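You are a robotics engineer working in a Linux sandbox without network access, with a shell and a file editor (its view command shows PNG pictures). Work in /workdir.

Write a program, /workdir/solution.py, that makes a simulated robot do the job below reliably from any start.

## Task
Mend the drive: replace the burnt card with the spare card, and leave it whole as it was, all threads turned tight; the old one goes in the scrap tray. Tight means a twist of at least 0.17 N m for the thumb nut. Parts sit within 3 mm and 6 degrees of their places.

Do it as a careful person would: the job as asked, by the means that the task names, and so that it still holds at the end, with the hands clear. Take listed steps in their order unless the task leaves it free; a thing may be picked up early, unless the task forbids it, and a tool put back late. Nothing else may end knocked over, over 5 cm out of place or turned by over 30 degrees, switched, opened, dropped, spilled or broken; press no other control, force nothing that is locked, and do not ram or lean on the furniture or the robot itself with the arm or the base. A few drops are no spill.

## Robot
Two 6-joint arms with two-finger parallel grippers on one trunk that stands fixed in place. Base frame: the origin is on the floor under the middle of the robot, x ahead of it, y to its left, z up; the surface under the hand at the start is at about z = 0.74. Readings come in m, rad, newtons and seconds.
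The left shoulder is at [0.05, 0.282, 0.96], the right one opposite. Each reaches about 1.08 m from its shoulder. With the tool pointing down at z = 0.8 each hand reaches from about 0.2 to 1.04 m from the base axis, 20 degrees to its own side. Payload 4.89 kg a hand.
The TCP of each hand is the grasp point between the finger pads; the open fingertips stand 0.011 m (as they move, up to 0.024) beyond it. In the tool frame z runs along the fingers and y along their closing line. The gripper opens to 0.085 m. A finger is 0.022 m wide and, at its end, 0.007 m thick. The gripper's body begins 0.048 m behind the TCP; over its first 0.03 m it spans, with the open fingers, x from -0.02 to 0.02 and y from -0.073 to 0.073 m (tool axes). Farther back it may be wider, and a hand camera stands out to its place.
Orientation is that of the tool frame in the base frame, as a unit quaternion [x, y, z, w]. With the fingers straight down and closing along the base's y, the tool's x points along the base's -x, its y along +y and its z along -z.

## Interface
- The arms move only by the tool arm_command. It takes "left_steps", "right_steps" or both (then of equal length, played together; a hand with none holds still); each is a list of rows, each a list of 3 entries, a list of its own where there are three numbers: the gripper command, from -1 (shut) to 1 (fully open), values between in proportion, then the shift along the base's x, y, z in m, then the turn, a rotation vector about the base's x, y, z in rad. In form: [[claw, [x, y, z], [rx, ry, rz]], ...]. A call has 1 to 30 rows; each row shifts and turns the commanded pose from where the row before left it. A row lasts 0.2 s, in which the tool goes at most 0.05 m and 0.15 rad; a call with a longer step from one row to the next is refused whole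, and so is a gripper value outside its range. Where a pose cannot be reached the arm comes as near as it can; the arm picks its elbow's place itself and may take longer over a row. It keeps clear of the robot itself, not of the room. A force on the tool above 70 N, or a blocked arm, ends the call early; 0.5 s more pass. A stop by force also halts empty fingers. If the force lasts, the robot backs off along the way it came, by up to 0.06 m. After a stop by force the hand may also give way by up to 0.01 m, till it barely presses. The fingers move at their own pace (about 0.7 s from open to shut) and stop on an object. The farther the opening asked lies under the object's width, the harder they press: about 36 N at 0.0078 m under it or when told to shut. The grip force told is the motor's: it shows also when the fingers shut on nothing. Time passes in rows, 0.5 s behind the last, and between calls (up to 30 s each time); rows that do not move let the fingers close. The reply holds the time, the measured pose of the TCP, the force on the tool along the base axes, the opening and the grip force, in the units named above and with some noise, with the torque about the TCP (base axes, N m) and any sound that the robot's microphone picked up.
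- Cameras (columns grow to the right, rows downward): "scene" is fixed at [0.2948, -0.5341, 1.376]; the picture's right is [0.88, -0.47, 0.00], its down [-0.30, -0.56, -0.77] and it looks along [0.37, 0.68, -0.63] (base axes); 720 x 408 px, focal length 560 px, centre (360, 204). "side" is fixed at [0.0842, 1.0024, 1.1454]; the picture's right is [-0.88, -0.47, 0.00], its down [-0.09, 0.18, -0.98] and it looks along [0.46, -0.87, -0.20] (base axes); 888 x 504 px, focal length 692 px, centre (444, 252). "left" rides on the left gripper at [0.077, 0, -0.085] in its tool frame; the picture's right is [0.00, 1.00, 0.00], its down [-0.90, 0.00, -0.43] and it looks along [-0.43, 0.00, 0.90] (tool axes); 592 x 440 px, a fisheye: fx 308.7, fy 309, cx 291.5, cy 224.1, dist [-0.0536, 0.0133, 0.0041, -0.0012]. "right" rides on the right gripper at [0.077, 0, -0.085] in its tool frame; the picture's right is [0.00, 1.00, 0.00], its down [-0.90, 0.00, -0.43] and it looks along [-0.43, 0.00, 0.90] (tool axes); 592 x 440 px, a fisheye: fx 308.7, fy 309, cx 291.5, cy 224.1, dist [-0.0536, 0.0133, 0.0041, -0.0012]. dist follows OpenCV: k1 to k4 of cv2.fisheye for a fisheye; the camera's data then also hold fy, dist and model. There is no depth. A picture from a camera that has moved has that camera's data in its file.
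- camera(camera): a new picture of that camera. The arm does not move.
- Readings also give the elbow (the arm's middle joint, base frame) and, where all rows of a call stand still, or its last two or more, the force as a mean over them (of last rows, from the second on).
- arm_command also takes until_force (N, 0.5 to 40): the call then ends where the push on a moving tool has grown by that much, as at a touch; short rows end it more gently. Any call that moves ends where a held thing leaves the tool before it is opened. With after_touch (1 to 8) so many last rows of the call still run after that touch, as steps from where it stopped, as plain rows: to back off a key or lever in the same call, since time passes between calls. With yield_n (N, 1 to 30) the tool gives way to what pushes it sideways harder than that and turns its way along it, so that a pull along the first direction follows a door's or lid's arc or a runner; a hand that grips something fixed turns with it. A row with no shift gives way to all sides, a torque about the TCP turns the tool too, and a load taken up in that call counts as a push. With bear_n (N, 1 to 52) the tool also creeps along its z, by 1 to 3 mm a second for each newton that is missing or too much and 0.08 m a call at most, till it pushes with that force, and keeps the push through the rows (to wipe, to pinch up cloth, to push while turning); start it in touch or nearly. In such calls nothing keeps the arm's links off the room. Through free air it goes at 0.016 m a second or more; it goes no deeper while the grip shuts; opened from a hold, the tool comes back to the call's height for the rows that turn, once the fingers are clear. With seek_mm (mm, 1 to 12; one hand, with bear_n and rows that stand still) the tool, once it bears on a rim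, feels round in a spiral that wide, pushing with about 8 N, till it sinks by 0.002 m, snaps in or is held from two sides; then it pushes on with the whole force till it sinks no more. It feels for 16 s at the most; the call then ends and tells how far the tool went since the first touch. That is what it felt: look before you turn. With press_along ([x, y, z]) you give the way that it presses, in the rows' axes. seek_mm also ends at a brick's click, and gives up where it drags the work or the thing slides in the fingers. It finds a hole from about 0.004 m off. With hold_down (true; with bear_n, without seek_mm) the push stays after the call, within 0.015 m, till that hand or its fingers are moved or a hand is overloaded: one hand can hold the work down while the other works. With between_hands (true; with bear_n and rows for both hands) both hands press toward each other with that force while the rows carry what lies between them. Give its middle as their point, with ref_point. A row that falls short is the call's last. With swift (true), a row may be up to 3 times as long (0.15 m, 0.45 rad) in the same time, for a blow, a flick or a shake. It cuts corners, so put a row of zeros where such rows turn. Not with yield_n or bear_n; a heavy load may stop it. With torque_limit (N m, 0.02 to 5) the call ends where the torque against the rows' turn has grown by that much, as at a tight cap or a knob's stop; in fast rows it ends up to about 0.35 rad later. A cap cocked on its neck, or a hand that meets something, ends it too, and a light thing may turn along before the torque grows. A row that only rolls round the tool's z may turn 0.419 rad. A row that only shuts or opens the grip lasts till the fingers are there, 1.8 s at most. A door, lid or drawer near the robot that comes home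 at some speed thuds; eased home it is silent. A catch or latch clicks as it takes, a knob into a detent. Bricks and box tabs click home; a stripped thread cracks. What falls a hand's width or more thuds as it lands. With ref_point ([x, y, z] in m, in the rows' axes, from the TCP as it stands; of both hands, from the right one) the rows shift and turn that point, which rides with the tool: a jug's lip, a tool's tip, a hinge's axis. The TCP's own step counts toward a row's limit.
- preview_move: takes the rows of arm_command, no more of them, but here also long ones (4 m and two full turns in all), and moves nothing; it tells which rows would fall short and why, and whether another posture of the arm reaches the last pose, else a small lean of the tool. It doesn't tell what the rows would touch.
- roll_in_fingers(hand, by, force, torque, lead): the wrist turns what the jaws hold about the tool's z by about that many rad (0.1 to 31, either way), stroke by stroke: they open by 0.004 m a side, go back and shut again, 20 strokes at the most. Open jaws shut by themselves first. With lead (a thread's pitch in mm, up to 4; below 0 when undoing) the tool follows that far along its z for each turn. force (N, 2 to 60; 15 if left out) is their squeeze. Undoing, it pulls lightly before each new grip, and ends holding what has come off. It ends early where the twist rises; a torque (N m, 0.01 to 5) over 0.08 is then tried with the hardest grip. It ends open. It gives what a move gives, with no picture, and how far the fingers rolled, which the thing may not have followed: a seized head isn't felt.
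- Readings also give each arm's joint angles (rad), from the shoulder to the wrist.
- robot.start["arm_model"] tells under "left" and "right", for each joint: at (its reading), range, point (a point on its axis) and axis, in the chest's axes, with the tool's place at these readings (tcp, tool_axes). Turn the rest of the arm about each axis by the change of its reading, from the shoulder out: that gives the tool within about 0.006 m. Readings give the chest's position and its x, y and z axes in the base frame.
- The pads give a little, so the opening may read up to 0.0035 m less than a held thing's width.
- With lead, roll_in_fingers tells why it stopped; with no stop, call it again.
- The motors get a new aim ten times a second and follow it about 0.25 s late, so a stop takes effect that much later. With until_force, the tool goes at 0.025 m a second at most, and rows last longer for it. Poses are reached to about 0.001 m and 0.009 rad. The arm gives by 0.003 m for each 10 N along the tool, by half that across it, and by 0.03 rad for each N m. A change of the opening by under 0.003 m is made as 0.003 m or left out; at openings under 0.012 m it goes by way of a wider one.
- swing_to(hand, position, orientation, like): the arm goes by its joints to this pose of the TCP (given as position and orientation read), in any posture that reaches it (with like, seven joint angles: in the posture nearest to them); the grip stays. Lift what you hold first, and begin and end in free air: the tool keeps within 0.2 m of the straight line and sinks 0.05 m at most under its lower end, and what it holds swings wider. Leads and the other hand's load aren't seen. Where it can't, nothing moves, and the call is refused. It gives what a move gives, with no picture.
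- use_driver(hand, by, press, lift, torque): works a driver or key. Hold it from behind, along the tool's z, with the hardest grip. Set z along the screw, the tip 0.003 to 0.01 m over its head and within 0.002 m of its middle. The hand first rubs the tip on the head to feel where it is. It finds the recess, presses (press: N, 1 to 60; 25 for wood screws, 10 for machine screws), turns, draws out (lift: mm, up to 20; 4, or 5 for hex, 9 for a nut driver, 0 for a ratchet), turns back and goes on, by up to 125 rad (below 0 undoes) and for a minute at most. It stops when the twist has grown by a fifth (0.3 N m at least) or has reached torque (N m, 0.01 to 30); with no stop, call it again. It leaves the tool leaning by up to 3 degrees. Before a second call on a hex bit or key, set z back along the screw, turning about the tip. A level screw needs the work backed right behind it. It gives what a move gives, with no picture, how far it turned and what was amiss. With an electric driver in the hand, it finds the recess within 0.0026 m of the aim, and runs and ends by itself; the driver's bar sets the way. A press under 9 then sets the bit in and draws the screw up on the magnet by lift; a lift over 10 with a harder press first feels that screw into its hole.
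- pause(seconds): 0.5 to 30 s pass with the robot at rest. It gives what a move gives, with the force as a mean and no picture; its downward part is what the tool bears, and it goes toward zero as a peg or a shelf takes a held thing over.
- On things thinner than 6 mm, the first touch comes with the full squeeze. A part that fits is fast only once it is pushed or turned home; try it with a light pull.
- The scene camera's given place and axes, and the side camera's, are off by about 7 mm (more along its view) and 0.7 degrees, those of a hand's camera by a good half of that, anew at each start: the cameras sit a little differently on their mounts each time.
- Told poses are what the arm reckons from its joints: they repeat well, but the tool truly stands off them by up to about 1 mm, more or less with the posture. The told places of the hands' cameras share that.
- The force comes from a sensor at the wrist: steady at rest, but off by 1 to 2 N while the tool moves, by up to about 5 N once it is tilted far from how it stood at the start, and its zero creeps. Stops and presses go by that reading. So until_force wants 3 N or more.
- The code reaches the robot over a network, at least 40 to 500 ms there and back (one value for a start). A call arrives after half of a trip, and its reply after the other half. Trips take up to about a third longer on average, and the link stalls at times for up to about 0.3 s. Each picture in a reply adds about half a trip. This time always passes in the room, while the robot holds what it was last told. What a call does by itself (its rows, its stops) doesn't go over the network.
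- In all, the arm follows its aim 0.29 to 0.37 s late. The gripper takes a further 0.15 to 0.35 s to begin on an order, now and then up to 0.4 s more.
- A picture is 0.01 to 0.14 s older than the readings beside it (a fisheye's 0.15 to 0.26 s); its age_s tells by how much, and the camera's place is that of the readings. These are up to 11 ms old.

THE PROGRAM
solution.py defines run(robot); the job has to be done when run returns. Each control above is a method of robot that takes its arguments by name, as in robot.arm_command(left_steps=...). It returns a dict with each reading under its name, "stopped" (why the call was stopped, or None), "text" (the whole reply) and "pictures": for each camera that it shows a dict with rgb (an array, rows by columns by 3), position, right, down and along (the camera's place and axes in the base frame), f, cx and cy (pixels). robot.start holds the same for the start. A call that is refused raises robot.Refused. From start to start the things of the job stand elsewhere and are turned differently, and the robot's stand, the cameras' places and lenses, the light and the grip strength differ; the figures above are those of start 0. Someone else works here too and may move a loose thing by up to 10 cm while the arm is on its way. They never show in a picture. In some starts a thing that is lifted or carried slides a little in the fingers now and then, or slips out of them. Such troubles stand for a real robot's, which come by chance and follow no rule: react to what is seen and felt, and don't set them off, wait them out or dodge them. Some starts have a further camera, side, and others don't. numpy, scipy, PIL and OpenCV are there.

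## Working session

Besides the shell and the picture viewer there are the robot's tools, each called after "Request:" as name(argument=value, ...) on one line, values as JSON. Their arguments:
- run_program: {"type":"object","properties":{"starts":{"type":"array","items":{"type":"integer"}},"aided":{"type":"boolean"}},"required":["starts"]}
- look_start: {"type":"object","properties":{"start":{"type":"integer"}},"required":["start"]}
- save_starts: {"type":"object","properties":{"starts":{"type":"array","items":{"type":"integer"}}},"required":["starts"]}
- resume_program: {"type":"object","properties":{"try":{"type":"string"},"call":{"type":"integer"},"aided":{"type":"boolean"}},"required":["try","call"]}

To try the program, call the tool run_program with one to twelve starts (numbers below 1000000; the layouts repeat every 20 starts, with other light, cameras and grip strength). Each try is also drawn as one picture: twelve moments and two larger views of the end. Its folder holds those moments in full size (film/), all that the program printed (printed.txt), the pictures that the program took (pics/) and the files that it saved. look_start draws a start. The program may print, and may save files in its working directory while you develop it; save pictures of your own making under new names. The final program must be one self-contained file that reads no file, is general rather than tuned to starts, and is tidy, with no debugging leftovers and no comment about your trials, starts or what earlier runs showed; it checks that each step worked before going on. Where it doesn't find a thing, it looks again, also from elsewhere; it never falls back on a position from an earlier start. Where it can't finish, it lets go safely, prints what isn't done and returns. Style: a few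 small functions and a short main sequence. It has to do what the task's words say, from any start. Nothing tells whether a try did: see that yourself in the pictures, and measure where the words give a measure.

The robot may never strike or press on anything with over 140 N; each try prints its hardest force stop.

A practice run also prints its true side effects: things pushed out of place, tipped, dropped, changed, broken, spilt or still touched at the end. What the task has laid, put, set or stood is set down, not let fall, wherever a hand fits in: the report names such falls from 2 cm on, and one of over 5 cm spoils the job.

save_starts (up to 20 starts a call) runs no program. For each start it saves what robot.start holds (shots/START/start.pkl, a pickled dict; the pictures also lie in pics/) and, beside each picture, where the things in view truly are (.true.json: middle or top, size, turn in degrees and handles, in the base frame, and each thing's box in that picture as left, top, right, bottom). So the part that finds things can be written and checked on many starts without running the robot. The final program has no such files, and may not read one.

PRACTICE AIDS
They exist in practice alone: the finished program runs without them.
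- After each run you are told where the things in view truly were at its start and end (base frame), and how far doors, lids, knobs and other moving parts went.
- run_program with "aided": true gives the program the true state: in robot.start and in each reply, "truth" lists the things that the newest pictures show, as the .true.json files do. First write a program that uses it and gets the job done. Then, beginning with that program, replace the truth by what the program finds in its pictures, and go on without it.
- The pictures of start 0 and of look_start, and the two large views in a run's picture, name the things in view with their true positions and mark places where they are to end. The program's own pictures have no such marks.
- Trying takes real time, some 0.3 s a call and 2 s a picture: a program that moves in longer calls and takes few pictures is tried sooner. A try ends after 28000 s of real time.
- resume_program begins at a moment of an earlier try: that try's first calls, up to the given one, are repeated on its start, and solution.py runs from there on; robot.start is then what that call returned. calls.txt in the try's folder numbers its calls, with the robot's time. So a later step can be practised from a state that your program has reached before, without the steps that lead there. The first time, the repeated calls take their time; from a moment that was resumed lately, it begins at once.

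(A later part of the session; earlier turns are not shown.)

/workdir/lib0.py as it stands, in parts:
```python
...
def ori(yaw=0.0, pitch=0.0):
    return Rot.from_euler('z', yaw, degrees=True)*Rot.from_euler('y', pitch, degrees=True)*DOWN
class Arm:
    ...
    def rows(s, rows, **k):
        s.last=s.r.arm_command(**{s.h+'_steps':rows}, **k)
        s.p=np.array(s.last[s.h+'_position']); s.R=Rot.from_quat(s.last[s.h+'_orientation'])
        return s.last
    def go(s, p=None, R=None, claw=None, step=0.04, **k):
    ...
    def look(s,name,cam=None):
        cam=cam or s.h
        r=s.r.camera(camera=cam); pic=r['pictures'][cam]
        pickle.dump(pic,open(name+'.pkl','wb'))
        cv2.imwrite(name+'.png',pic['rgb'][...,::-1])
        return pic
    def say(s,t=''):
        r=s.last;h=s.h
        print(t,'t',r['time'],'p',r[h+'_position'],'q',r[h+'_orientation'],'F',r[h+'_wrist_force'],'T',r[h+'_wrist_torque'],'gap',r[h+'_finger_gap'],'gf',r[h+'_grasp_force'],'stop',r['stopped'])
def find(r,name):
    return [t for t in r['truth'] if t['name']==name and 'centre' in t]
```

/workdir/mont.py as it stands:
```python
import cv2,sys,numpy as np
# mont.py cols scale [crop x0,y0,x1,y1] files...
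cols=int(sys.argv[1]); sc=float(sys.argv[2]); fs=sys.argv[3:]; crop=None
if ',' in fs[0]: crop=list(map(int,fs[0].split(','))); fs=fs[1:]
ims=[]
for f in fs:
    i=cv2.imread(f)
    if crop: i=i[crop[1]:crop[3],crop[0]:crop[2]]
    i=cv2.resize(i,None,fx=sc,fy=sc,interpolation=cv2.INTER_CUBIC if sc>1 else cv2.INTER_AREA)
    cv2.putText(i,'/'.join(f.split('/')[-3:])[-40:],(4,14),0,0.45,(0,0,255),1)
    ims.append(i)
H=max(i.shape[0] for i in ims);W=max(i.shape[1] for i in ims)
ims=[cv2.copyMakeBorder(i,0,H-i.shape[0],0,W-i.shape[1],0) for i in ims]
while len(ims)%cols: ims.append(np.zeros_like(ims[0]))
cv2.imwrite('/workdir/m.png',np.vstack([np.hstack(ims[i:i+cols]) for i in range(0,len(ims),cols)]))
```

```bash
cd /workdir/runs/003_start0; grep -v '^left\|^chest\|elbow' printed.txt | cut -c1-330; tail -12 calls.txt; python3 ../../mont.py 3 1.1 touch0.0.png n0.png n1.png n2.png n3.png n4.png
```

```text
pre t 6.6 p [0.5, -0.1102, 0.7723] q [0.0, 1.0, 0.0, 0.0] F [0.2, 0.4, 0.0] T [-0.05, 0.05, 0.02] gap 0.0852 gf 0.1 stop None
STOP stopped in row 13 (right hand): the force on the tool changed by as much as was asked; the commanded pose now lies on the row's line, as far along as the tool got
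touch 0.085 t 9.8 p [0.4999, -0.11, 0.7509] q [0.0, 1.0, 0.0, 0.0] F [-0.2, -0.4, 1.0] T [0.09, -0.01, 0.03] gap 0.0852 gf 0.0 stop stopped in row 13 (right hand): the force on the tool changed by as much as was asked; the commanded pose now lies on the row's line, as far along as the tool got
rest t 10.9 p [0.4999, -0.11, 0.7509] q [0.0, 1.0, 0.0, 0.0] F [0.2, -0.4, 0.5] T [0.06, 0.04, 0.03] gap 0.0852 gf 0.2 stop None
pre t 13.9 p [0.5001, -0.1103, 0.7717] q [0.0, 1.0, 0.0, 0.0] F [-0.6, 0.3, -0.5] T [-0.03, -0.08, 0.01] gap 0.0604 gf 0.2 stop None
STOP stopped in row 9 (right hand): the force on the tool changed by as much as was asked; the commanded pose now lies on the row's line, as far along as the tool got
touch 0.06 t 16.2 p [0.4998, -0.1101, 0.7587] q [0.0, 1.0, 0.0, 0.0] F [-0.4, 0.4, 1.1] T [-0.04, -0.05, 0.01] gap 0.0604 gf 0.1 stop stopped in row 9 (right hand): the force on the tool changed by as much as was asked; the commanded pose now lies on the row's line, as far along as the tool got
rest t 17.4 p [0.4998, -0.1101, 0.7587] q [0.0, 1.0, 0.0, 0.0] F [-0.6, 0.2, 0.4] T [-0.02, -0.06, 0.0] gap 0.0604 gf 0.1 stop None
pre t 20.3 p [0.4999, -0.1103, 0.7721] q [0.0, 1.0, 0.0, 0.001] F [-0.2, -0.3, -0.7] T [0.05, -0.03, 0.0] gap 0.0404 gf 0.0 stop None
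STOP stopped in row 7 (right hand): the force on the tool changed by as much as was asked; the commanded pose now lies on the row's line, as far along as the tool got
touch 0.04 t 22.4 p [0.4998, -0.1102, 0.7623] q [0.0, 1.0, 0.0, 0.001] F [-0.3, 0.0, 0.8] T [0.01, -0.07, 0.01] gap 0.0404 gf 0.1 stop stopped in row 7 (right hand): the force on the tool changed by as much as was asked; the commanded pose now lies on the row's line, as far along as the tool got
rest t 23.5 p [0.4998, -0.1102, 0.7623] q [0.0, 1.0, 0.0, 0.001] F [-0.9, -0.1, 0.6] T [0.01, -0.12, 0.0] gap 0.0404 gf 0.1 stop None
pre t 26.4 p [0.5002, -0.1095, 0.772] q [0.0, 1.0, 0.0, 0.001] F [-0.1, -0.2, 0.2] T [0.03, -0.02, 0.0] gap 0.0304 gf 0.2 stop None
STOP stopped in row 7 (right hand): the force on the tool changed by as much as was asked; the commanded pose now lies on the row's line, as far along as the tool got
touch 0.03 t 28.4 p [0.5004, -0.1094, 0.7637] q [0.0, 1.0, 0.0, 0.001] F [0.1, -0.2, 1.0] T [0.05, 0.02, 0.01] gap 0.0304 gf 0.1 stop stopped in row 7 (right hand): the force on the tool changed by as much as was asked; the commanded pose now lies on the row's line, as far along as the tool got
rest t 29.5 p [0.5004, -0.1095, 0.7637] q [0.0, 1.0, 0.0, 0.001] F [0.1, -0.1, 0.5] T [0.03, 0.01, 0.02] gap 0.0304 gf 0.1 stop None
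pre t 32.4 p [0.4998, -0.1103, 0.7717] q [0.0, 1.0, 0.0, 0.001] F [-0.3, 0.0, 0.1] T [0.01, -0.03, 0.01] gap 0.0236 gf 0.0 stop None
STOP stopped in row 6 (right hand): the force on the tool changed by as much as was asked; the commanded pose now lies on the row's line, as far along as the tool got
touch 0.024 t 34.2 p [0.4999, -0.1103, 0.7638] q [0.0, 1.0, 0.0, 0.001] F [-0.3, -0.1, 0.8] T [0.02, -0.03, 0.02] gap 0.0236 gf 0.0 stop stopped in row 6 (right hand): the force on the tool changed by as much as was asked; the commanded pose now lies on the row's line, as far along as the tool got
rest t 35.3 p [0.4999, -0.1103, 0.7638] q [0.0, 1.0, 0.0, 0.001] F [-0.2, 0.1, 0.2] T [0.0, -0.04, 0.02] gap 0.0236 gf 0.0 stop None
pre t 38.5 p [0.5002, -0.1097, 0.7721] q [0.0, 1.0, 0.0, 0.001] F [-0.2, 0.4, 0.2] T [-0.04, -0.02, 0.01] gap 0.0116 gf 0.0 stop None
STOP stopped in row 7 (right hand): the force on the tool changed by as much as was asked; the commanded pose now lies on the row's line, as far along as the tool got
touch 0.012 t 40.4 p [0.5003, -0.1096, 0.7642] q [0.0, 1.0, 0.0, 0.001] F [-0.3, 0.3, 0.7] T [-0.05, -0.05, 0.01] gap 0.0116 gf 0.0 stop stopped in row 7 (right hand): the force on the tool changed by as much as was asked; the commanded pose now lies on the row's line, as far along as the tool got
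rest t 41.5 p [0.5003, -0.1096, 0.7642] q [0.0, 1.0, 0.0, 0.001] F [-0.8, 0.6, 0.4] T [-0.09, -0.1, 0.01] gap 0.0116 gf 0.0 stop None
pre t 44.4 p [0.4995, -0.1104, 0.772] q [0.0, 1.0, 0.0, 0.001] F [-0.3, 0.1, 0.3] T [0.0, -0.03, 0.0] gap 0.0 gf 29.5 stop None
STOP stopped in row 7 (right hand): the force on the tool changed by as much as was asked; the commanded pose now lies on the row's line, as far along as the tool got
touch 0.0 t 46.4 p [0.4999, -0.1106, 0.764] q [0.0, 1.0, 0.0, 0.001] F [0.2, 0.2, 1.0] T [0.01, 0.03, 0.02] gap 0.0 gf 29.4 stop stopped in row 7 (right hand): the force on the tool changed by as much as was asked; the commanded pose now lies on the row's line, as far along as the tool got
rest t 47.5 p [0.4999, -0.1106, 0.764] q [0.0, 1.0, 0.0, 0.001] F [0.0, 0.2, 0.3] T [-0.01, 0.0, 0.01] gap 0.0 gf 29.5 stop None
at nut t 51.7 p [0.6088, -0.1107, 0.8394] q [0.0, 1.0, 0.0, -0.002] F [-0.5, 0.2, 0.4] T [-0.02, -0.07, 0.01] gap 0.0452 gf 0.0 stop None
shut t 54.1 p [0.609, -0.1101, 0.8395] q [0.0, 1.0, 0.001, -0.001] F [-0.4, 2.6, 0.0] T [0.08, -0.08, 0.02] gap 0.024 gf 35.4 stop None
time: 108.3
right_position: [0.6089, -0.1099, 0.8427]
right_orientation: [0.959, -0.283, 0.001, -0.001]
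right_wrist_force: [-0.1, -0.1, -0.1]
right_mean force: [-0.17, -0.1, 0.07]
right_wrist_torque: [0.02, -0.01, 0.01]
right_finger_gap: 0.036
right_grasp_force: 0.1
right_joint angles: [0.3, 0.517, 0.0, 1.731, 2.25, 1.571, -2.267]
fingers rolled: -12.008
strokes: 5
[{'name': 'fan cover', 'centre': [0.609, 0.0, 0.82], 'size': [0.244, 0.052, 0.027], 'yaw': -90.0, 'tilt': 0, 'foot_top_z': [0.806, 0.833]}, {'name': 'red card', 'centre': [0.604, 0.069, 0.78], 'size': [0.04, 0.012, 0.052], 'yaw': -90.0, 'tilt': 0, 'foot_top_z': [0.755, 0.806]}, {'name': 'red card', 'centre': [0.604, 0.023, 0.78]
time: 184.8
right_position: [0.6088, -0.11, 0.8467]
right_orientation: [0.993, -0.115, -0.003, -0.005]
right_wrist_force: [-0.2, -0.1, 0.0]
right_mean force: [-0.01, -0.23, 0.08]
right_wrist_torque: [0.02, -0.03, 0.0]
right_finger_gap: 0.036
right_grasp_force: 0.1
right_joint angles: [0.295, 0.51, 0.0, 1.728, 2.236, 1.559, -2.616]
fingers rolled: -16.057
strokes: 6
[{'name': 'thumb nut', 'centre': [0.609, 0.11, 0.82], 'size': [0.024, 0.024, 0.013], 'yaw': -90.0, 'tilt': 0, 'foot_top_z': [0.813, 0.826]}, {'name': 'thumb nut', 'centre': [0.609, -0.11, 0.823], 'size': [0.024, 0.024, 0.013], 'yaw': 77.0, 'tilt': 0, 'foot_top_z': [0.817, 0.83]}]
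time: 245.7
right_position: [0.6092, -0.1103, 0.8532]
right_orientation: [0.994, -0.111, -0.005, -0.003]
right_wrist_force: [-0.9, -0.2, -0.8]
right_wrist_torque: [0.05, -0.11, 0.0]
right_finger_gap: 0.024
right_grasp_force: 35.5
right_joint angles: [0.295, 0.503, 0.0, 1.717, 2.213, 1.56, -2.621]
fingers rolled: -12.566
strokes: 5
stopped: it has come off its thread and is still held
[{'name': 'thumb nut', 'centre': [0.609, 0.11, 0.82], 'size': [0.024, 0.024, 0.013], 'yaw': -90.0, 'tilt': 0, 'foot_top_z': [0.813, 0.826]}, {'name': 'thumb nut', 'centre': [0.609, -0.11, 0.83], 'size': [0.024, 0.024, 0.013], 'yaw': 77.0, 'tilt': 1, 'foot_top_z': [0.823, 0.836]}]
33 49.2 s arm_command
34 50.6 s arm_command
35 51.7 s arm_command
36 51.9 s camera
37 54.1 s arm_command
38 54.2 s camera
39 108.3 s roll_in_fingers
40 108.4 s camera
41 184.8 s roll_in_fingers
42 184.9 s camera
43 245.7 s roll_in_fingers
44 245.8 s camera
```

View /workdir/m.png

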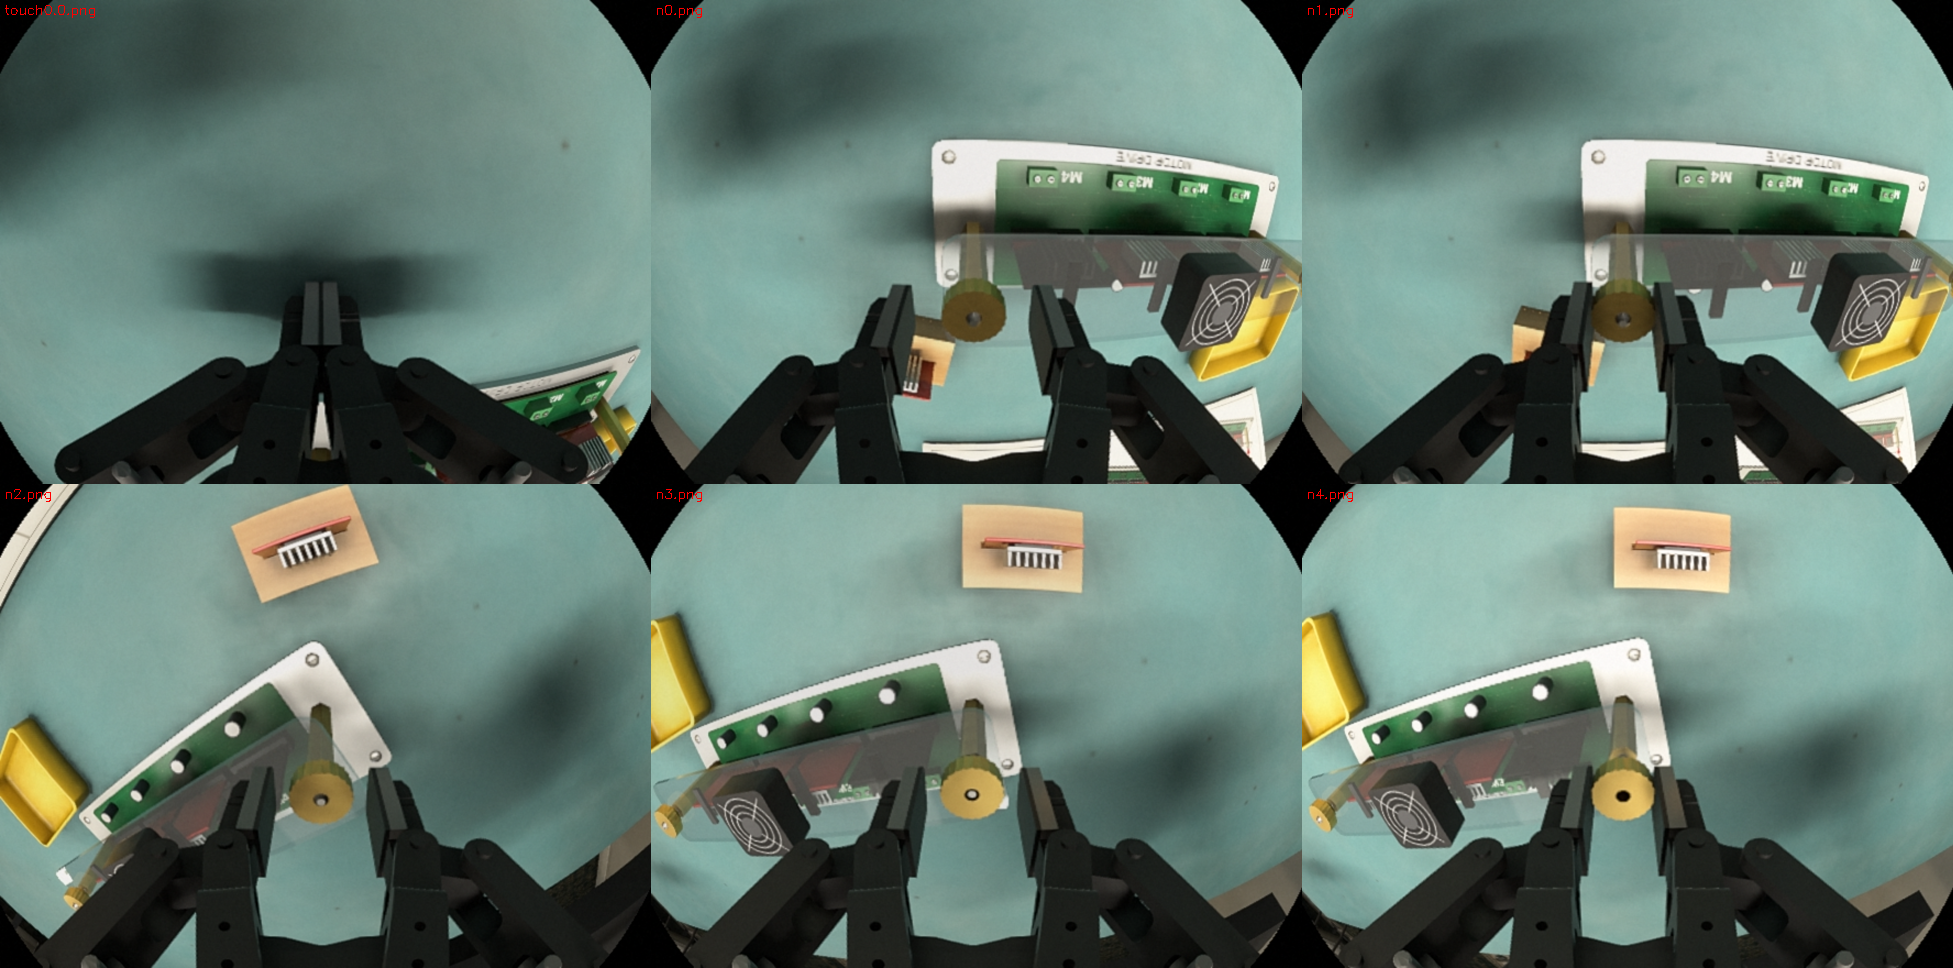

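```bash
cd /workdir; cat lib0.py > solution.py; cat >> solution.py <<'E'
def cl(g): return g/0.0425-1
Z=[0,0,0]
def run(robot):
    a=Arm(robot,'right'); a.claw=-1
    a.go(a.p+[0,0,0.03]); a.go(None,ori()); a.look('a0')
    a.go([0.50,-0.11,0.88]); a.go([0.50,-0.11,0.785]); a.say('above'); a.go([0.50,-0.11,0.76],step=0.002,until_force=4); a.say('down'); a.look('a1')
    a.rows([[cl(0.045),Z,Z]]); a.claw=cl(0.045); a.go([0.5,-0.11,0.80]); a.look('a2'); print(find(a.last,'thumb nut'))
    a.go([0.5,-0.11,0.88]); a.go([0.609,0.11,0.88]); a.say('over'); 
    for i in range(3):
        a.go([0.609,0.11,0.86]); a.say('fine')
    print(a.last["right joints allow a turn about the tool's z of"] if "right joints allow a turn about the tool's z of" in a.last else None, a.last['right_joint angles'])
    a.go([0.609,0.11,0.8385],ori(-120)); a.say('at')
    z=0.8385
    for s in range(9):
        a.rows([[-1,Z,Z]]); a.say('shut')
        n=11; d=4.4/n
        a.rows([[-1,[0,0,0.0008*d/6.283],[0,0,d]]]*n); a.say('turned')
        a.rows([[-1,[0,0,0.002],Z]]+[[-1,Z,Z]]*2); a.say('pull'); print(a.last['right_mean force'] if 'right_mean force' in a.last else '', a.last['right_joint angles'])
        F=a.last['right_wrist_force'][2]
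        if F>-2.5: print('free'); break
        a.rows([[-1,[0,0,-0.002],Z]]+[[cl(0.036),Z,Z]]*4+[[cl(0.036),Z,[0,0,-d]]]*n); a.say('back')
    a.look('a3');print(find(a.last,'thumb nut'))
E
```

```text
(no output)
```

Request:
resume_program(try="003_start0", call=44, aided=true)

```text
start 0: the program ran to its end; ended at 364 s after 52 calls; force stops 0; side effects: drive nut is still touched; picture: runs/004_start0/film.png
truly, at the start (base frame, m): fan cover middle [0.609, 0.0, 0.82], turned -90.0 degrees; red card middle [0.604, 0.069, 0.78], turned -90.0 degrees; red card middle [0.604, 0.023, 0.78], turned -90.0 degrees; red card middle [0.604, -0.023, 0.78], turned -90.0 degrees; spare card middle [0.689, -0.154, 0.77], turned -103.0 degrees; thumb nut middle [0.609, 0.11, 0.82], turned -90.0 degrees; thumb nut middle [0.609, -0.11, 0.82], turned -90.0 degrees; burnt card middle [0.604, -0.069, 0.78], turned -90.0 degrees; scrap tray top [0.695, 0.143, 0.744], turned 94.0 degrees; scrap tray middle [0.695, 0.143, 0.754], turned 94.0 degrees; card holder middle [0.694, -0.155, 0.751], turned -103.0 degrees; leaflet middle [0.925, 0.055, 0.873], turned -88.0 degrees
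truly, at the end (base frame, m): fan cover middle [0.609, 0.0, 0.82], turned -90.0 degrees; red card middle [0.604, 0.069, 0.78], turned -90.0 degrees; red card middle [0.604, 0.023, 0.78], turned -90.0 degrees; red card middle [0.604, -0.023, 0.78], turned -90.0 degrees; spare card middle [0.689, -0.154, 0.77], turned -103.0 degrees; thumb nut middle [0.609, 0.11, 0.827], turned 18.0 degrees; thumb nut middle [0.5, -0.11, 0.746], turned -90.0 degrees; burnt card middle [0.604, -0.069, 0.78], turned -90.0 degrees; scrap tray top [0.695, 0.143, 0.744], turned 94.0 degrees; scrap tray middle [0.695, 0.143, 0.754], turned 94.0 degrees; card holder middle [0.694, -0.155, 0.751], turned -103.0 degrees; leaflet middle [0.925, 0.055, 0.873], turned -88.0 degrees
0.1101, 0.8441] q [0.914, -0.407, 0.001, -0.001] F [-0.1, 0.1, -0.2] T [-0.03, -0.02, 0.0] gap 0.024 gf 35.8 stop None
pull t 330.0 p [0.609, 0.1101, 0.8441] q [0.913, -0.408, 0.001, -0.001] F [0.1, 0.4, -5.5] T [-0.01, -0.03, 0.03] gap 0.024 gf 35.5 stop None
[0.21, 0.68, -4.91] [0.592, 0.782, 0.0, 1.251, 2.039, 1.571, -1.712]
back t 334.4 p [0.6088, 0.1103, 0.8442] q [0.867, 0.498, 0.0, -0.001] F [0.0, -0.2, 0.1] T [0.05, 0.02, 0.01] gap 0.036 gf 0.0 stop None
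shut t 335.7 p [0.6092, 0.1101, 0.8442] q [0.868, 0.497, -0.001, -0.001] F [1.3, -1.2, 0.1] T [0.01, -0.07, -0.02] gap 0.0232 gf 35.7 stop None
turned t 339.6 p [0.6089, 0.1098, 0.8449] q [0.913, -0.408, 0.0, -0.001] F [-0.3, 0.0, -0.1] T [0.01, -0.07, 0.01] gap 0.0232 gf 36.0 stop None
pull t 340.9 p [0.609, 0.1099, 0.8449] q [0.913, -0.408, 0.0, 0.0] F [-0.5, -0.1, -6.2] T [0.06, -0.07, 0.0] gap 0.0232 gf 35.9 stop None
[-0.01, 0.34, -5.49] [0.592, 0.784, 0.0, 1.248, 2.032, 1.571, -1.709]
back t 346.2 p [0.6091, 0.1099, 0.8451] q [0.867, 0.498, 0.0, -0.001] F [-0.5, 0.0, 0.5] T [-0.01, -0.06, 0.02] gap 0.0364 gf 0.1 stop None
shut t 347.5 p [0.609, 0.11, 0.8452] q [0.867, 0.498, 0.0, -0.001] F [-1.0, 0.3, 0.3] T [0.01, -0.06, 0.01] gap 0.024 gf 36.2 stop None
turned t 351.4 p [0.609, 0.1099, 0.8456] q [0.913, -0.408, 0.0, -0.001] F [-0.4, 0.4, -2.3] T [0.01, -0.1, 0.03] gap 0.024 gf 36.1 stop None
pull t 352.7 p [0.609, 0.1099, 0.8456] q [0.913, -0.408, 0.0, -0.001] F [-0.6, 0.1, -8.5] T [0.05, -0.08, 0.03] gap 0.024 gf 35.8 stop None
[-0.24, 0.37, -7.71] [0.592, 0.782, 0.0, 1.25, 2.033, 1.571, -1.709]
back t 357.9 p [0.6093, 0.1099, 0.8466] q [0.867, 0.498, 0.001, 0.001] F [0.0, 0.0, 0.1] T [0.01, 0.01, 0.01] gap 0.0356 gf 0.1 stop None
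shut t 359.5 p [0.6092, 0.1099, 0.8467] q [0.867, 0.498, 0.001, 0.0] F [-0.2, -0.1, 0.6] T [0.03, 0.02, 0.02] gap 0.0236 gf 35.8 stop None
turned t 362.4 p [0.609, 0.1099, 0.8472] q [0.913, -0.408, 0.0, 0.002] F [-0.1, 0.0, 0.3] T [0.01, -0.02, 0.01] gap 0.0236 gf 35.1 stop None
pull t 363.8 p [0.6092, 0.1099, 0.8493] q [0.912, -0.409, 0.0, 0.002] F [0.0, -0.4, -0.2] T [0.07, 0.0, 0.02] gap 0.0236 gf 36.1 stop None
[-0.14, -0.36, -0.07] [0.592, 0.78, 0.0, 1.241, 2.018, 1.573, -1.707]
free
[{'name': 'thumb nut', 'centre': [0.609, 0.11, 0.827], 'size': [0.024, 0.024, 0.013], 'yaw': 18.0, 'tilt': 0, 'foot_top_z': [0.82, 0.833]}, {'name': 'thumb nut', 'centre': [0.5, -0.11, 0.746], 'size': [0.024, 0.024, 0.013], 'yaw': -90.0, 'tilt': 0, 'foot_top_z': [0.74, 0.753]}]
```

```bash
cd /workdir; ls runs; cd runs/004*; cut -c1-220 printed.txt
```

```text
002_start0
003_start0
004_start0
above t 254.6 p [0.5003, -0.1102, 0.7855] q [-0.004, 1.0, -0.001, 0.002] F [-0.5, -0.2, 0.1] T [0.02, -0.07, 0.02] gap 0.024 gf 35.4 stop None
STOP stopped in row 10 (right hand): the force on the tool changed by as much as was asked; the commanded pose now lies on the row's line, as far along as the tool got
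down t 257.3 p [0.5003, -0.1104, 0.7701] q [-0.003, 1.0, -0.001, 0.001] F [-0.3, 0.0, 0.8] T [0.02, -0.03, 0.03] gap 0.024 gf 35.6 stop stopped in row 10 (right hand): the force on the tool changed by as much as was aske
[{'name': 'thumb nut', 'centre': [0.609, 0.11, 0.82], 'size': [0.024, 0.024, 0.013], 'yaw': -90.0, 'tilt': 0, 'foot_top_z': [0.813, 0.826]}, {'name': 'thumb nut', 'centre': [0.5, -0.11, 0.746], 'size': [0.024, 0.024, 0.0
over t 263.4 p [0.6082, 0.1106, 0.8792] q [-0.003, 1.0, -0.003, 0.0] F [-0.4, -0.4, 0.3] T [0.07, -0.07, 0.01] gap 0.0448 gf 0.1 stop None
fine t 264.4 p [0.6098, 0.1094, 0.8606] q [-0.003, 1.0, -0.001, 0.001] F [-0.2, 0.1, 0.3] T [-0.02, -0.02, 0.02] gap 0.0448 gf 0.1 stop None
fine t 265.3 p [0.6088, 0.1101, 0.8596] q [-0.003, 1.0, -0.001, 0.001] F [-0.4, 0.0, 0.5] T [0.02, -0.06, 0.02] gap 0.0448 gf 0.1 stop None
fine t 266.2 p [0.6087, 0.1099, 0.8606] q [-0.003, 1.0, -0.001, 0.001] F [-0.7, 0.0, 0.3] T [0.01, -0.11, 0.02] gap 0.0448 gf 0.0 stop None
[2.443, -3.491] [0.592, 0.766, 0.0, 1.236, 2.002, 1.573, 0.586]
at t 270.2 p [0.6087, 0.1097, 0.8375] q [0.867, 0.498, 0.0, -0.001] F [-0.3, 0.2, 0.6] T [-0.02, -0.04, 0.03] gap 0.0448 gf 0.0 stop None
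shut t 271.7 p [0.6088, 0.1095, 0.8375] q [0.867, 0.498, 0.0, -0.001] F [0.1, -0.6, 1.0] T [-0.03, -0.13, 0.02] gap 0.024 gf 35.8 stop None
turned t 275.6 p [0.6087, 0.1101, 0.838] q [0.913, -0.408, 0.001, 0.0] F [-0.3, 0.2, -2.8] T [0.0, -0.05, 0.03] gap 0.024 gf 35.5 stop None
pull t 276.9 p [0.6087, 0.1101, 0.838] q [0.913, -0.408, 0.001, 0.0] F [-0.5, 0.7, -9.4] T [-0.02, -0.09, 0.01] gap 0.024 gf 36.1 stop None
[-0.15, 0.58, -8.16] [0.592, 0.791, 0.0, 1.255, 2.047, 1.573, -1.707]
back t 282.1 p [0.6088, 0.1105, 0.8392] q [0.867, 0.498, 0.0, 0.002] F [0.1, 0.2, 0.1] T [-0.02, 0.01, 0.02] gap 0.0364 gf 0.1 stop None
shut t 283.5 p [0.6091, 0.1103, 0.8392] q [0.867, 0.498, 0.0, 0.002] F [1.7, -1.0, 0.7] T [0.0, -0.01, 0.02] gap 0.0232 gf 35.9 stop None
turned t 286.4 p [0.6092, 0.11, 0.8397] q [0.913, -0.408, -0.001, 0.0] F [-0.8, 0.2, 0.5] T [0.01, -0.11, -0.01] gap 0.0232 gf 35.9 stop None
pull t 287.8 p [0.6092, 0.11, 0.8397] q [0.913, -0.407, -0.001, 0.0] F [-1.1, 0.1, -5.1] T [0.02, -0.17, 0.02] gap 0.0232 gf 36.0 stop None
[-0.2, 0.63, -4.6] [0.59, 0.789, 0.0, 1.253, 2.042, 1.569, -1.712]
back t 292.1 p [0.609, 0.1098, 0.8399] q [0.868, 0.497, 0.0, -0.001] F [-0.5, -0.1, 0.0] T [0.04, -0.08, 0.0] gap 0.036 gf 0.0 stop None
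shut t 293.5 p [0.6091, 0.1096, 0.8403] q [0.868, 0.497, 0.0, -0.001] F [0.7, -0.7, 0.1] T [0.01, -0.07, 0.01] gap 0.0236 gf 35.8 stop None
turned t 296.4 p [0.6092, 0.1099, 0.8408] q [0.913, -0.408, 0.0, -0.001] F [-0.5, 0.1, 0.6] T [0.0, -0.06, -0.02] gap 0.0236 gf 36.0 stop None
pull t 297.8 p [0.6092, 0.1099, 0.8408] q [0.912, -0.409, 0.0, -0.001] F [-0.2, 0.6, -5.5] T [-0.03, -0.07, 0.04] gap 0.0236 gf 35.6 stop None
[0.26, 0.67, -4.85] [0.592, 0.787, 0.0, 1.253, 2.042, 1.571, -1.709]
back t 302.1 p [0.6092, 0.1098, 0.841] q [0.867, 0.498, 0.0, -0.001] F [-0.3, -0.3, 0.4] T [0.05, -0.05, 0.01] gap 0.0364 gf 0.1 stop None
shut t 303.8 p [0.6093, 0.1098, 0.8411] q [0.867, 0.499, 0.0, -0.001] F [0.4, -0.4, 0.5] T [0.04, -0.03, 0.0] gap 0.0236 gf 35.7 stop None
turned t 307.6 p [0.6092, 0.11, 0.8415] q [0.913, -0.408, 0.0, 0.0] F [-0.7, -0.2, -0.8] T [0.02, -0.08, 0.03] gap 0.0236 gf 35.6 stop None
pull t 309.0 p [0.6092, 0.11, 0.8415] q [0.913, -0.408, 0.0, 0.0] F [-0.8, 0.0, -6.7] T [0.05, -0.12, 0.03] gap 0.0236 gf 35.5 stop None
[-0.08, 0.3, -6.09] [0.592, 0.787, 0.0, 1.251, 2.039, 1.571, -1.71]
back t 313.3 p [0.609, 0.1098, 0.843] q [0.867, 0.499, 0.001, 0.0] F [0.1, 0.5, 0.7] T [-0.05, 0.0, 0.01] gap 0.0356 gf 0.0 stop None
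shut t 315.8 p [0.6091, 0.1097, 0.8431] q [0.866, 0.499, 0.001, 0.0] F [-0.1, -0.1, 2.9] T [-0.06, -0.03, 0.02] gap 0.0236 gf 35.5 stop None
turned t 318.7 p [0.609, 0.11, 0.8435] q [0.912, -0.409, 0.0, -0.001] F [-0.4, -0.4, 0.2] T [0.05, -0.05, 0.0] gap 0.0236 gf 36.2 stop None
pull t 320.1 p [0.609, 0.11, 0.8435] q [0.913, -0.408, 0.001, -0.001] F [0.1, 0.2, -5.5] T [0.01, -0.04, 0.02] gap 0.0236 gf 36.4 stop None
[0.32, 0.28, -4.13] [0.592, 0.784, 0.0, 1.25, 2.035, 1.573, -1.709]
back t 324.4 p [0.6089, 0.1098, 0.8434] q [0.868, 0.497, 0.0, -0.001] F [-0.3, 0.0, 0.1] T [0.01, -0.03, 0.02] gap 0.0364 gf 0.1 stop None
shut t 325.7 p [0.609, 0.1098, 0.8435] q [0.868, 0.497, 0.001, 0.0] F [0.4, -0.4, 0.6] T [0.01, -0.02, 0.01] gap 0.024 gf 35.3 stop None
turned t 328.7 p [0.609, 0.1101, 0.8441] q [0.914, -0.407, 0.001, -0.001] F [-0.1, 0.1, -0.2] T [-0.03, -0.02, 0.0] gap 0.024 gf 35.8 stop None
pull t 330.0 p [0.609, 0.1101, 0.8441] q [0.913, -0.408, 0.001, -0.001] F [0.1, 0.4, -5.5] T [-0.01, -0.03, 0.03] gap 0.024 gf 35.5 stop None
[0.21, 0.68, -4.91] [0.592, 0.782, 0.0, 1.251, 2.039, 1.571, -1.712]
back t 334.4 p [0.6088, 0.1103, 0.8442] q [0.867, 0.498, 0.0, -0.001] F [0.0, -0.2, 0.1] T [0.05, 0.02, 0.01] gap 0.036 gf 0.0 stop None
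shut t 335.7 p [0.6092, 0.1101, 0.8442] q [0.868, 0.497, -0.001, -0.001] F [1.3, -1.2, 0.1] T [0.01, -0.07, -0.02] gap 0.0232 gf 35.7 stop None
turned t 339.6 p [0.6089, 0.1098, 0.8449] q [0.913, -0.408, 0.0, -0.001] F [-0.3, 0.0, -0.1] T [0.01, -0.07, 0.01] gap 0.0232 gf 36.0 stop None
pull t 340.9 p [0.609, 0.1099, 0.8449] q [0.913, -0.408, 0.0, 0.0] F [-0.5, -0.1, -6.2] T [0.06, -0.07, 0.0] gap 0.0232 gf 35.9 stop None
[-0.01, 0.34, -5.49] [0.592, 0.784, 0.0, 1.248, 2.032, 1.571, -1.709]
back t 346.2 p [0.6091, 0.1099, 0.8451] q [0.867, 0.498, 0.0, -0.001] F [-0.5, 0.0, 0.5] T [-0.01, -0.06, 0.02] gap 0.0364 gf 0.1 stop None
shut t 347.5 p [0.609, 0.11, 0.8452] q [0.867, 0.498, 0.0, -0.001] F [-1.0, 0.3, 0.3] T [0.01, -0.06, 0.01] gap 0.024 gf 36.2 stop None
turned t 351.4 p [0.609, 0.1099, 0.8456] q [0.913, -0.408, 0.0, -0.001] F [-0.4, 0.4, -2.3] T [0.01, -0.1, 0.03] gap 0.024 gf 36.1 stop None
pull t 352.7 p [0.609, 0.1099, 0.8456] q [0.913, -0.408, 0.0, -0.001] F [-0.6, 0.1, -8.5] T [0.05, -0.08, 0.03] gap 0.024 gf 35.8 stop None
[-0.24, 0.37, -7.71] [0.592, 0.782, 0.0, 1.25, 2.033, 1.571, -1.709]
back t 357.9 p [0.6093, 0.1099, 0.8466] q [0.867, 0.498, 0.001, 0.001] F [0.0, 0.0, 0.1] T [0.01, 0.01, 0.01] gap 0.0356 gf 0.1 stop None
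shut t 359.5 p [0.6092, 0.1099, 0.8467] q [0.867, 0.498, 0.001, 0.0] F [-0.2, -0.1, 0.6] T [0.03, 0.02, 0.02] gap 0.0236 gf 35.8 stop None
turned t 362.4 p [0.609, 0.1099, 0.8472] q [0.913, -0.408, 0.0, 0.002] F [-0.1, 0.0, 0.3] T [0.01, -0.02, 0.01] gap 0.0236 gf 35.1 stop None
pull t 363.8 p [0.6092, 0.1099, 0.8493] q [0.912, -0.409, 0.0, 0.002] F [0.0, -0.4, -0.2] T [0.07, 0.0, 0.02] gap 0.0236 gf 36.1 stop None
[-0.14, -0.36, -0.07] [0.592, 0.78, 0.0, 1.241, 2.018, 1.573, -1.707]
free
[{'name': 'thumb nut', 'centre': [0.609, 0.11, 0.827], 'size': [0.024, 0.024, 0.013], 'yaw': 18.0, 'tilt': 0, 'foot_top_z': [0.82, 0.833]}, {'name': 'thumb nut', 'centre': [0.5, -0.11, 0.746], 'size': [0.024, 0.024, 0.01
```

```bash
cd /workdir/runs/004_start0; head -3 calls.txt; tail -3 calls.txt;  python3 ../../mont.py 2 1.3 a0.png a1.png a2.png a3.png
```

```text
1 2.1 s arm_command
2 4.3 s arm_command
3 5.2 s arm_command
94 362.4 s arm_command
95 363.8 s arm_command
96 363.9 s camera
```

View /workdir/m.png

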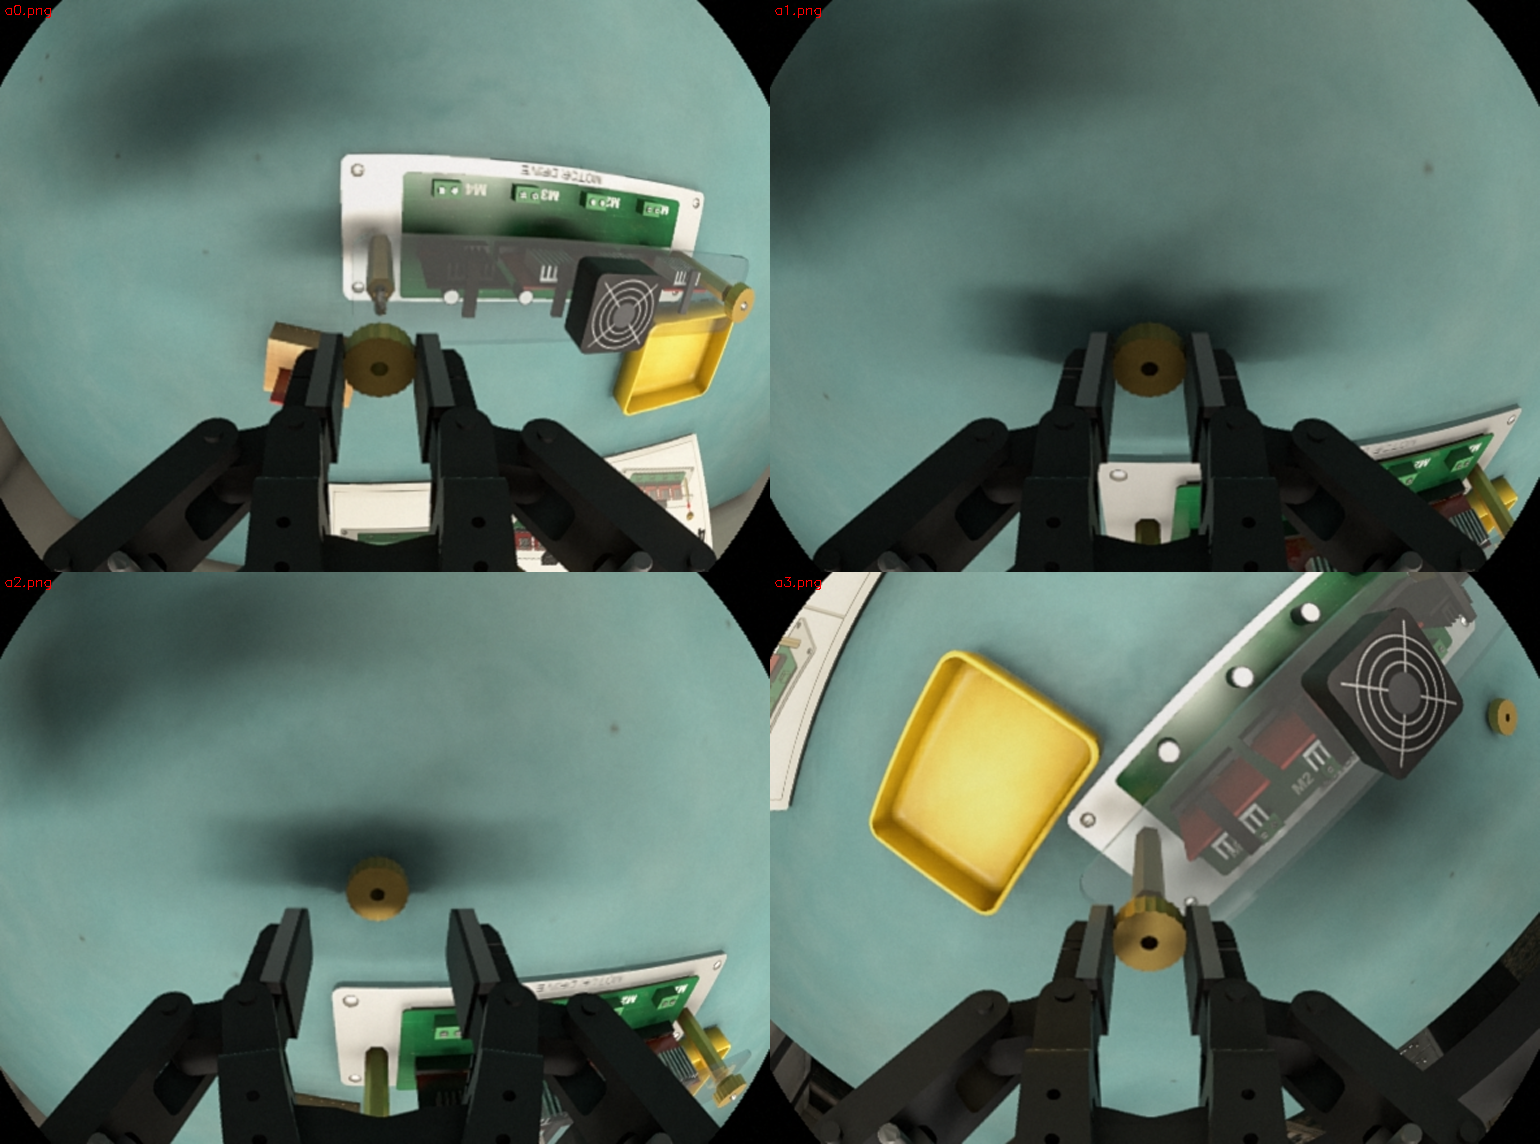

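```bash
cd /workdir; cat > lib0.py <<'E'
import numpy as np, cv2, json, pickle
from scipy.spatial.transform import Rotation as Rot
DOWN = Rot.from_quat([0,1,0,0])
Z=[0,0,0]
def cl(g): return float(np.clip(g/0.0425-1,-1,1))
def ori(yaw=0.0, pitch=0.0):
    return Rot.from_euler('z', yaw, degrees=True)*Rot.from_euler('y', pitch, degrees=True)*DOWN
class Arm:
    def __init__(s, robot, hand, claw=1.0):
        s.r=robot; s.h=hand; s.last=robot.start; s.claw=claw; s.sync()
    @property
    def mp(s): return np.array(s.last[s.h+'_position'])
    @property
    def mR(s): return Rot.from_quat(s.last[s.h+'_orientation'])
    @property
    def F(s): return np.array(s.last.get(s.h+'_mean force',s.last[s.h+'_wrist_force']))
    def sync(s): s.p=s.mp; s.R=s.mR
    def rows(s, rows, **k):
        s.last=s.r.arm_command(**{s.h+'_steps':rows}, **k)
        p0=s.p
        for _,d,w in rows: s.p=s.p+d; s.R=Rot.from_rotvec(w)*s.R
        if s.last['stopped']:
            d=s.p-p0
            if d@d>0: s.p=p0+d*((s.mp-p0)@d)/(d@d)
        if 'bear_n' in k: s.sync()
        return s.last
    def go(s, p=None, R=None, claw=None, step=0.04, still=0, **k):
        if claw is not None: s.claw=claw
        d=np.zeros(3) if p is None else np.array(p)-s.p
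        w=np.zeros(3) if R is None else (R*s.R.inv()).as_rotvec()
        n=max(1,int(np.ceil(max(np.linalg.norm(d)/step, np.linalg.norm(w)/0.14))))
        rows=[[s.claw,(d/n).tolist(),(w/n).tolist()]]*n+[[s.claw,Z,Z]]*still
        while rows:
            r=s.rows(rows[:30], **k); rows=rows[30:]
            if r['stopped']: print('STOP',r['stopped'][:90]); break
        return r
    def fine(s,p,R,n=3):
        s.go(p,R,still=1)
        for i in range(n):
            e=np.array(p)-s.mp; w=(R*s.mR.inv()).as_rotvec()
            if np.linalg.norm(e)<0.0003 and np.linalg.norm(w)<0.003: break
            s.rows([[s.claw,(0.8*e).tolist(),(0.8*w).tolist()],[s.claw,Z,Z]])
        s.p=np.array(p); s.R=R
    def grip(s,g):
        s.claw=cl(g); return s.rows([[s.claw,Z,Z]])
    def look(s,name,cam=None):
        cam=cam or s.h
        r=s.r.camera(camera=cam); pic=r['pictures'][cam]; s.last=r
        pic=dict(pic,tcp=s.mp,quat=s.mR.as_quat(),truth=r.get('truth'),gap=r[s.h+'_finger_gap'])
        pickle.dump(pic,open(name+'.pkl','wb'))
        cv2.imwrite(name+'.png',pic['rgb'][...,::-1])
        return pic
    def say(s,t=''):
        r=s.last;h=s.h
        print(t,'t',r['time'],'p',r[h+'_position'],'rv',np.round((s.mR*DOWN.inv()).as_rotvec(),3),'F',s.F,'T',r[h+'_wrist_torque'],'gap',r[h+'_finger_gap'],'gf',r[h+'_grasp_force'],{k:v for k,v in r.items() if not k.startswith(('left','right','chest')) and k not in('text','time','truth','pictures','stopped')} or '',(r['stopped'] or '')[:150])
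    def tr(s,name):
        print('   ',name,[(t['centre'],t['yaw'],t['tilt'],t['foot_top_z']) for t in find(s.last,name)])
def find(r,name):
    return [t for t in r['truth'] if t['name']==name and 'centre' in t]
E
cat lib0.py > solution.py; cat >> solution.py <<'E'
def run(robot):
    a=Arm(robot,'right',-1)
    a.go(a.p+[0,0,0.03]); a.go([0.50,0.11,0.88],ori());  a.go([0.50,0.11,0.775]); a.go([0.50,0.11,0.76],step=0.002,until_force=4); a.say('down')
    a.grip(0.045); a.go([0.5,0.11,0.88],claw=cl(0.06)); a.go([0.609,0,0.88]); a.look('c0')
    a.go([0.609,0,0.85]); a.fine([0.609,0,0.838],ori()); a.say('at fan'); a.look('c1'); a.grip(0); a.say('shut'); a.look('c2')
    for i in range(4): a.go(a.p+[0,0,0.005],still=2); a.say('lift')
    a.go(a.p+[0,0,0.02]); a.look('c3'); a.tr('fan cover')
    a.go([0.44,0,0.88]); a.look('c4'); a.go([0.44,0,0.785]); a.go([0.44,0,0.76],step=0.002,until_force=4); a.say('down'); a.look('c5'); a.tr('fan cover')
    a.grip(0.06); a.go([0.44,0,0.81]); a.look('c6'); a.tr('fan cover'); a.go([0.44,0,0.88]); a.look('c7')
    a.go([0.56,-0.069,0.88]); a.look('d0')
    a.go([0.604,-0.069,0.88],ori(90),claw=cl(0.03)); a.look('d1'); a.go([0.604,-0.069,0.84]); a.look('d2'); a.fine([0.604,-0.069,0.800],ori(90)); a.look('d3'); a.grip(0); a.say('shut'); a.look('d4')
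    for i in range(8): a.go(a.p+[0,0,0.002],still=2); a.say('pull')
    a.go(a.p+[0,0,0.02]); a.look('d5'); a.tr('burnt card')
    a.go(a.p+[0,0,0.06]); a.look('d6')
    a.go([0.695,0.143,0.9]); a.go([0.695,0.143,0.80]);a.go([0.695,0.143,0.77],step=0.002,until_force=4); a.say('down'); a.look('d7'); a.tr('burnt card')
    a.grip(0.03); a.go([0.695,0.143,0.9]); a.look('d8'); a.tr('burnt card')
    a.go([0.609,-0.069,0.9]); a.go([0.609,-0.069,0.83]); a.look('e0'); a.go([0.609,-0.069,0.85],ori(0)); a.go([0.686,-0.069,0.83]); a.look('e1'); a.go([0.686,-0.069,0.9])
    a.go([0.689,-0.154,0.88],ori(77)); a.go([0.689,-0.154,0.83]); a.look('s0'); a.fine([0.689,-0.154,0.7895],ori(77)); a.look('s1'); a.grip(0); a.say('shut'); a.look('s2')
    for i in range(3): a.go(a.p+[0,0,0.007],still=2); a.say('pull')
    a.go([0.689,-0.154,0.9]); a.look('s3'); a.tr('spare card')
    a.go([0.604,-0.069,0.9],ori(90)); a.fine([0.604,-0.069,0.82],ori(90)); a.look('s4'); a.tr('spare card')
E
```

```text
(no output)
```

Request:
resume_program(try="004_start0", call=96, aided=true)

```text
start 0: the program crashed; ended at 377 s after 8 calls; force stops 0; side effects: none; picture: runs/005_start0/film.png
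truly, at the start (base frame, m): fan cover middle [0.609, 0.0, 0.82], turned -90.0 degrees; red card middle [0.604, 0.069, 0.78], turned -90.0 degrees; red card middle [0.604, 0.023, 0.78], turned -90.0 degrees; red card middle [0.604, -0.023, 0.78], turned -90.0 degrees; spare card middle [0.689, -0.154, 0.77], turned -103.0 degrees; thumb nut middle [0.609, 0.11, 0.82], turned -90.0 degrees; thumb nut middle [0.609, -0.11, 0.82], turned -90.0 degrees; burnt card middle [0.604, -0.069, 0.78], turned -90.0 degrees; scrap tray top [0.695, 0.143, 0.744], turned 94.0 degrees; scrap tray middle [0.695, 0.143, 0.754], turned 94.0 degrees; card holder middle [0.694, -0.155, 0.751], turned -103.0 degrees; leaflet middle [0.925, 0.055, 0.873], turned -88.0 degrees
truly, at the end (base frame, m): fan cover middle [0.609, 0.0, 0.82], turned -90.0 degrees; red card middle [0.604, 0.069, 0.78], turned -90.0 degrees; red card middle [0.604, 0.023, 0.78], turned -90.0 degrees; red card middle [0.604, -0.023, 0.78], turned -90.0 degrees; spare card middle [0.689, -0.154, 0.77], turned -103.0 degrees; thumb nut middle [0.5, 0.11, 0.746], turned -113.0 degrees; thumb nut middle [0.5, -0.11, 0.746], turned -90.0 degrees; burnt card middle [0.604, -0.069, 0.78], turned -90.0 degrees; scrap tray top [0.695, 0.143, 0.744], turned 94.0 degrees; scrap tray middle [0.695, 0.143, 0.754], turned 94.0 degrees; card holder middle [0.694, -0.155, 0.751], turned -103.0 degrees; leaflet middle [0.925, 0.055, 0.873], turned -88.0 degrees
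STOP stopped in row 7 (right hand): the force on the tool changed by as much as was asked; the 
down t 372.3 p [0.5001, 0.11, 0.7688] rv [-0.006 -0.002  0.002] F [-0.4  0.4  1.5] T [-0.06, -0.03, 0.01] gap 0.0236 gf 35.8 {'stopped in row 7 (right hand)': "the force on the tool changed by as much as was asked; the commanded pose now lies on the row's line, as far along as the tool got"} stopped in row 7 (right hand): the force on the tool changed by as much as was asked; the commanded pose now lies on the row's line, as far along as t
Traceback (most recent call last):
  File "solution.py", line 63, in run
    a.grip(0.045); a.go([0.5,0.11,0.88],claw=cl(0.06)); a.go([0.609,0,0.88]); a.look('c0')
                                                                              ~~~~~~^^^^^^
  File "solution.py", line 49, in look
    pic=dict(pic,tcp=s.mp,quat=s.mR.as_quat(),truth=r.get('truth'),gap=r[s.h+'_finger_gap'])
                     ^^^^
  File "solution.py", line 12, in mp
    def mp(s): return np.array(s.last[s.h+'_position'])
                               ~~~~~~^^^^^^^^^^^^^^^^^
KeyError: 'right_position'
```

```bash
cd /workdir; cd runs/005*; cut -c1-220 printed.txt; tail -1 calls.txt; python3 ../../mont.py 4 0.8 c?.png d[0-7].png
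```

```text
STOP stopped in row 7 (right hand): the force on the tool changed by as much as was asked; the 
down t 372.3 p [0.5001, 0.11, 0.7688] rv [-0.006 -0.002  0.002] F [-0.4  0.4  1.5] T [-0.06, -0.03, 0.01] gap 0.0236 gf 35.8 {'stopped in row 7 (right hand)': "the force on the tool changed by as much as was asked; the c
Traceback (most recent call last):
  File "solution.py", line 63, in run
    a.grip(0.045); a.go([0.5,0.11,0.88],claw=cl(0.06)); a.go([0.609,0,0.88]); a.look('c0')
                                                                              ~~~~~~^^^^^^
  File "solution.py", line 49, in look
    pic=dict(pic,tcp=s.mp,quat=s.mR.as_quat(),truth=r.get('truth'),gap=r[s.h+'_finger_gap'])
                     ^^^^
  File "solution.py", line 12, in mp
    def mp(s): return np.array(s.last[s.h+'_position'])
                               ~~~~~~^^^^^^^^^^^^^^^^^
KeyError: 'right_position'
104 376.7 s camera[ WARN:0@0.014] global loadsave.cpp:275 findDecoder imread_('c?.png'): can't open/read file: check file path/integrity
Traceback (most recent call last):
  File "/workdir/runs/005_start0/../../mont.py", line 9, in <module>
    i=cv2.resize(i,None,fx=sc,fy=sc,interpolation=cv2.INTER_CUBIC if sc>1 else cv2.INTER_AREA)
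cv2.error: OpenCV(4.12.0) /io/opencv/modules/imgproc/src/resize.cpp:4208: error: (-215:Assertion failed) !ssize.empty() in function 'resize'
```

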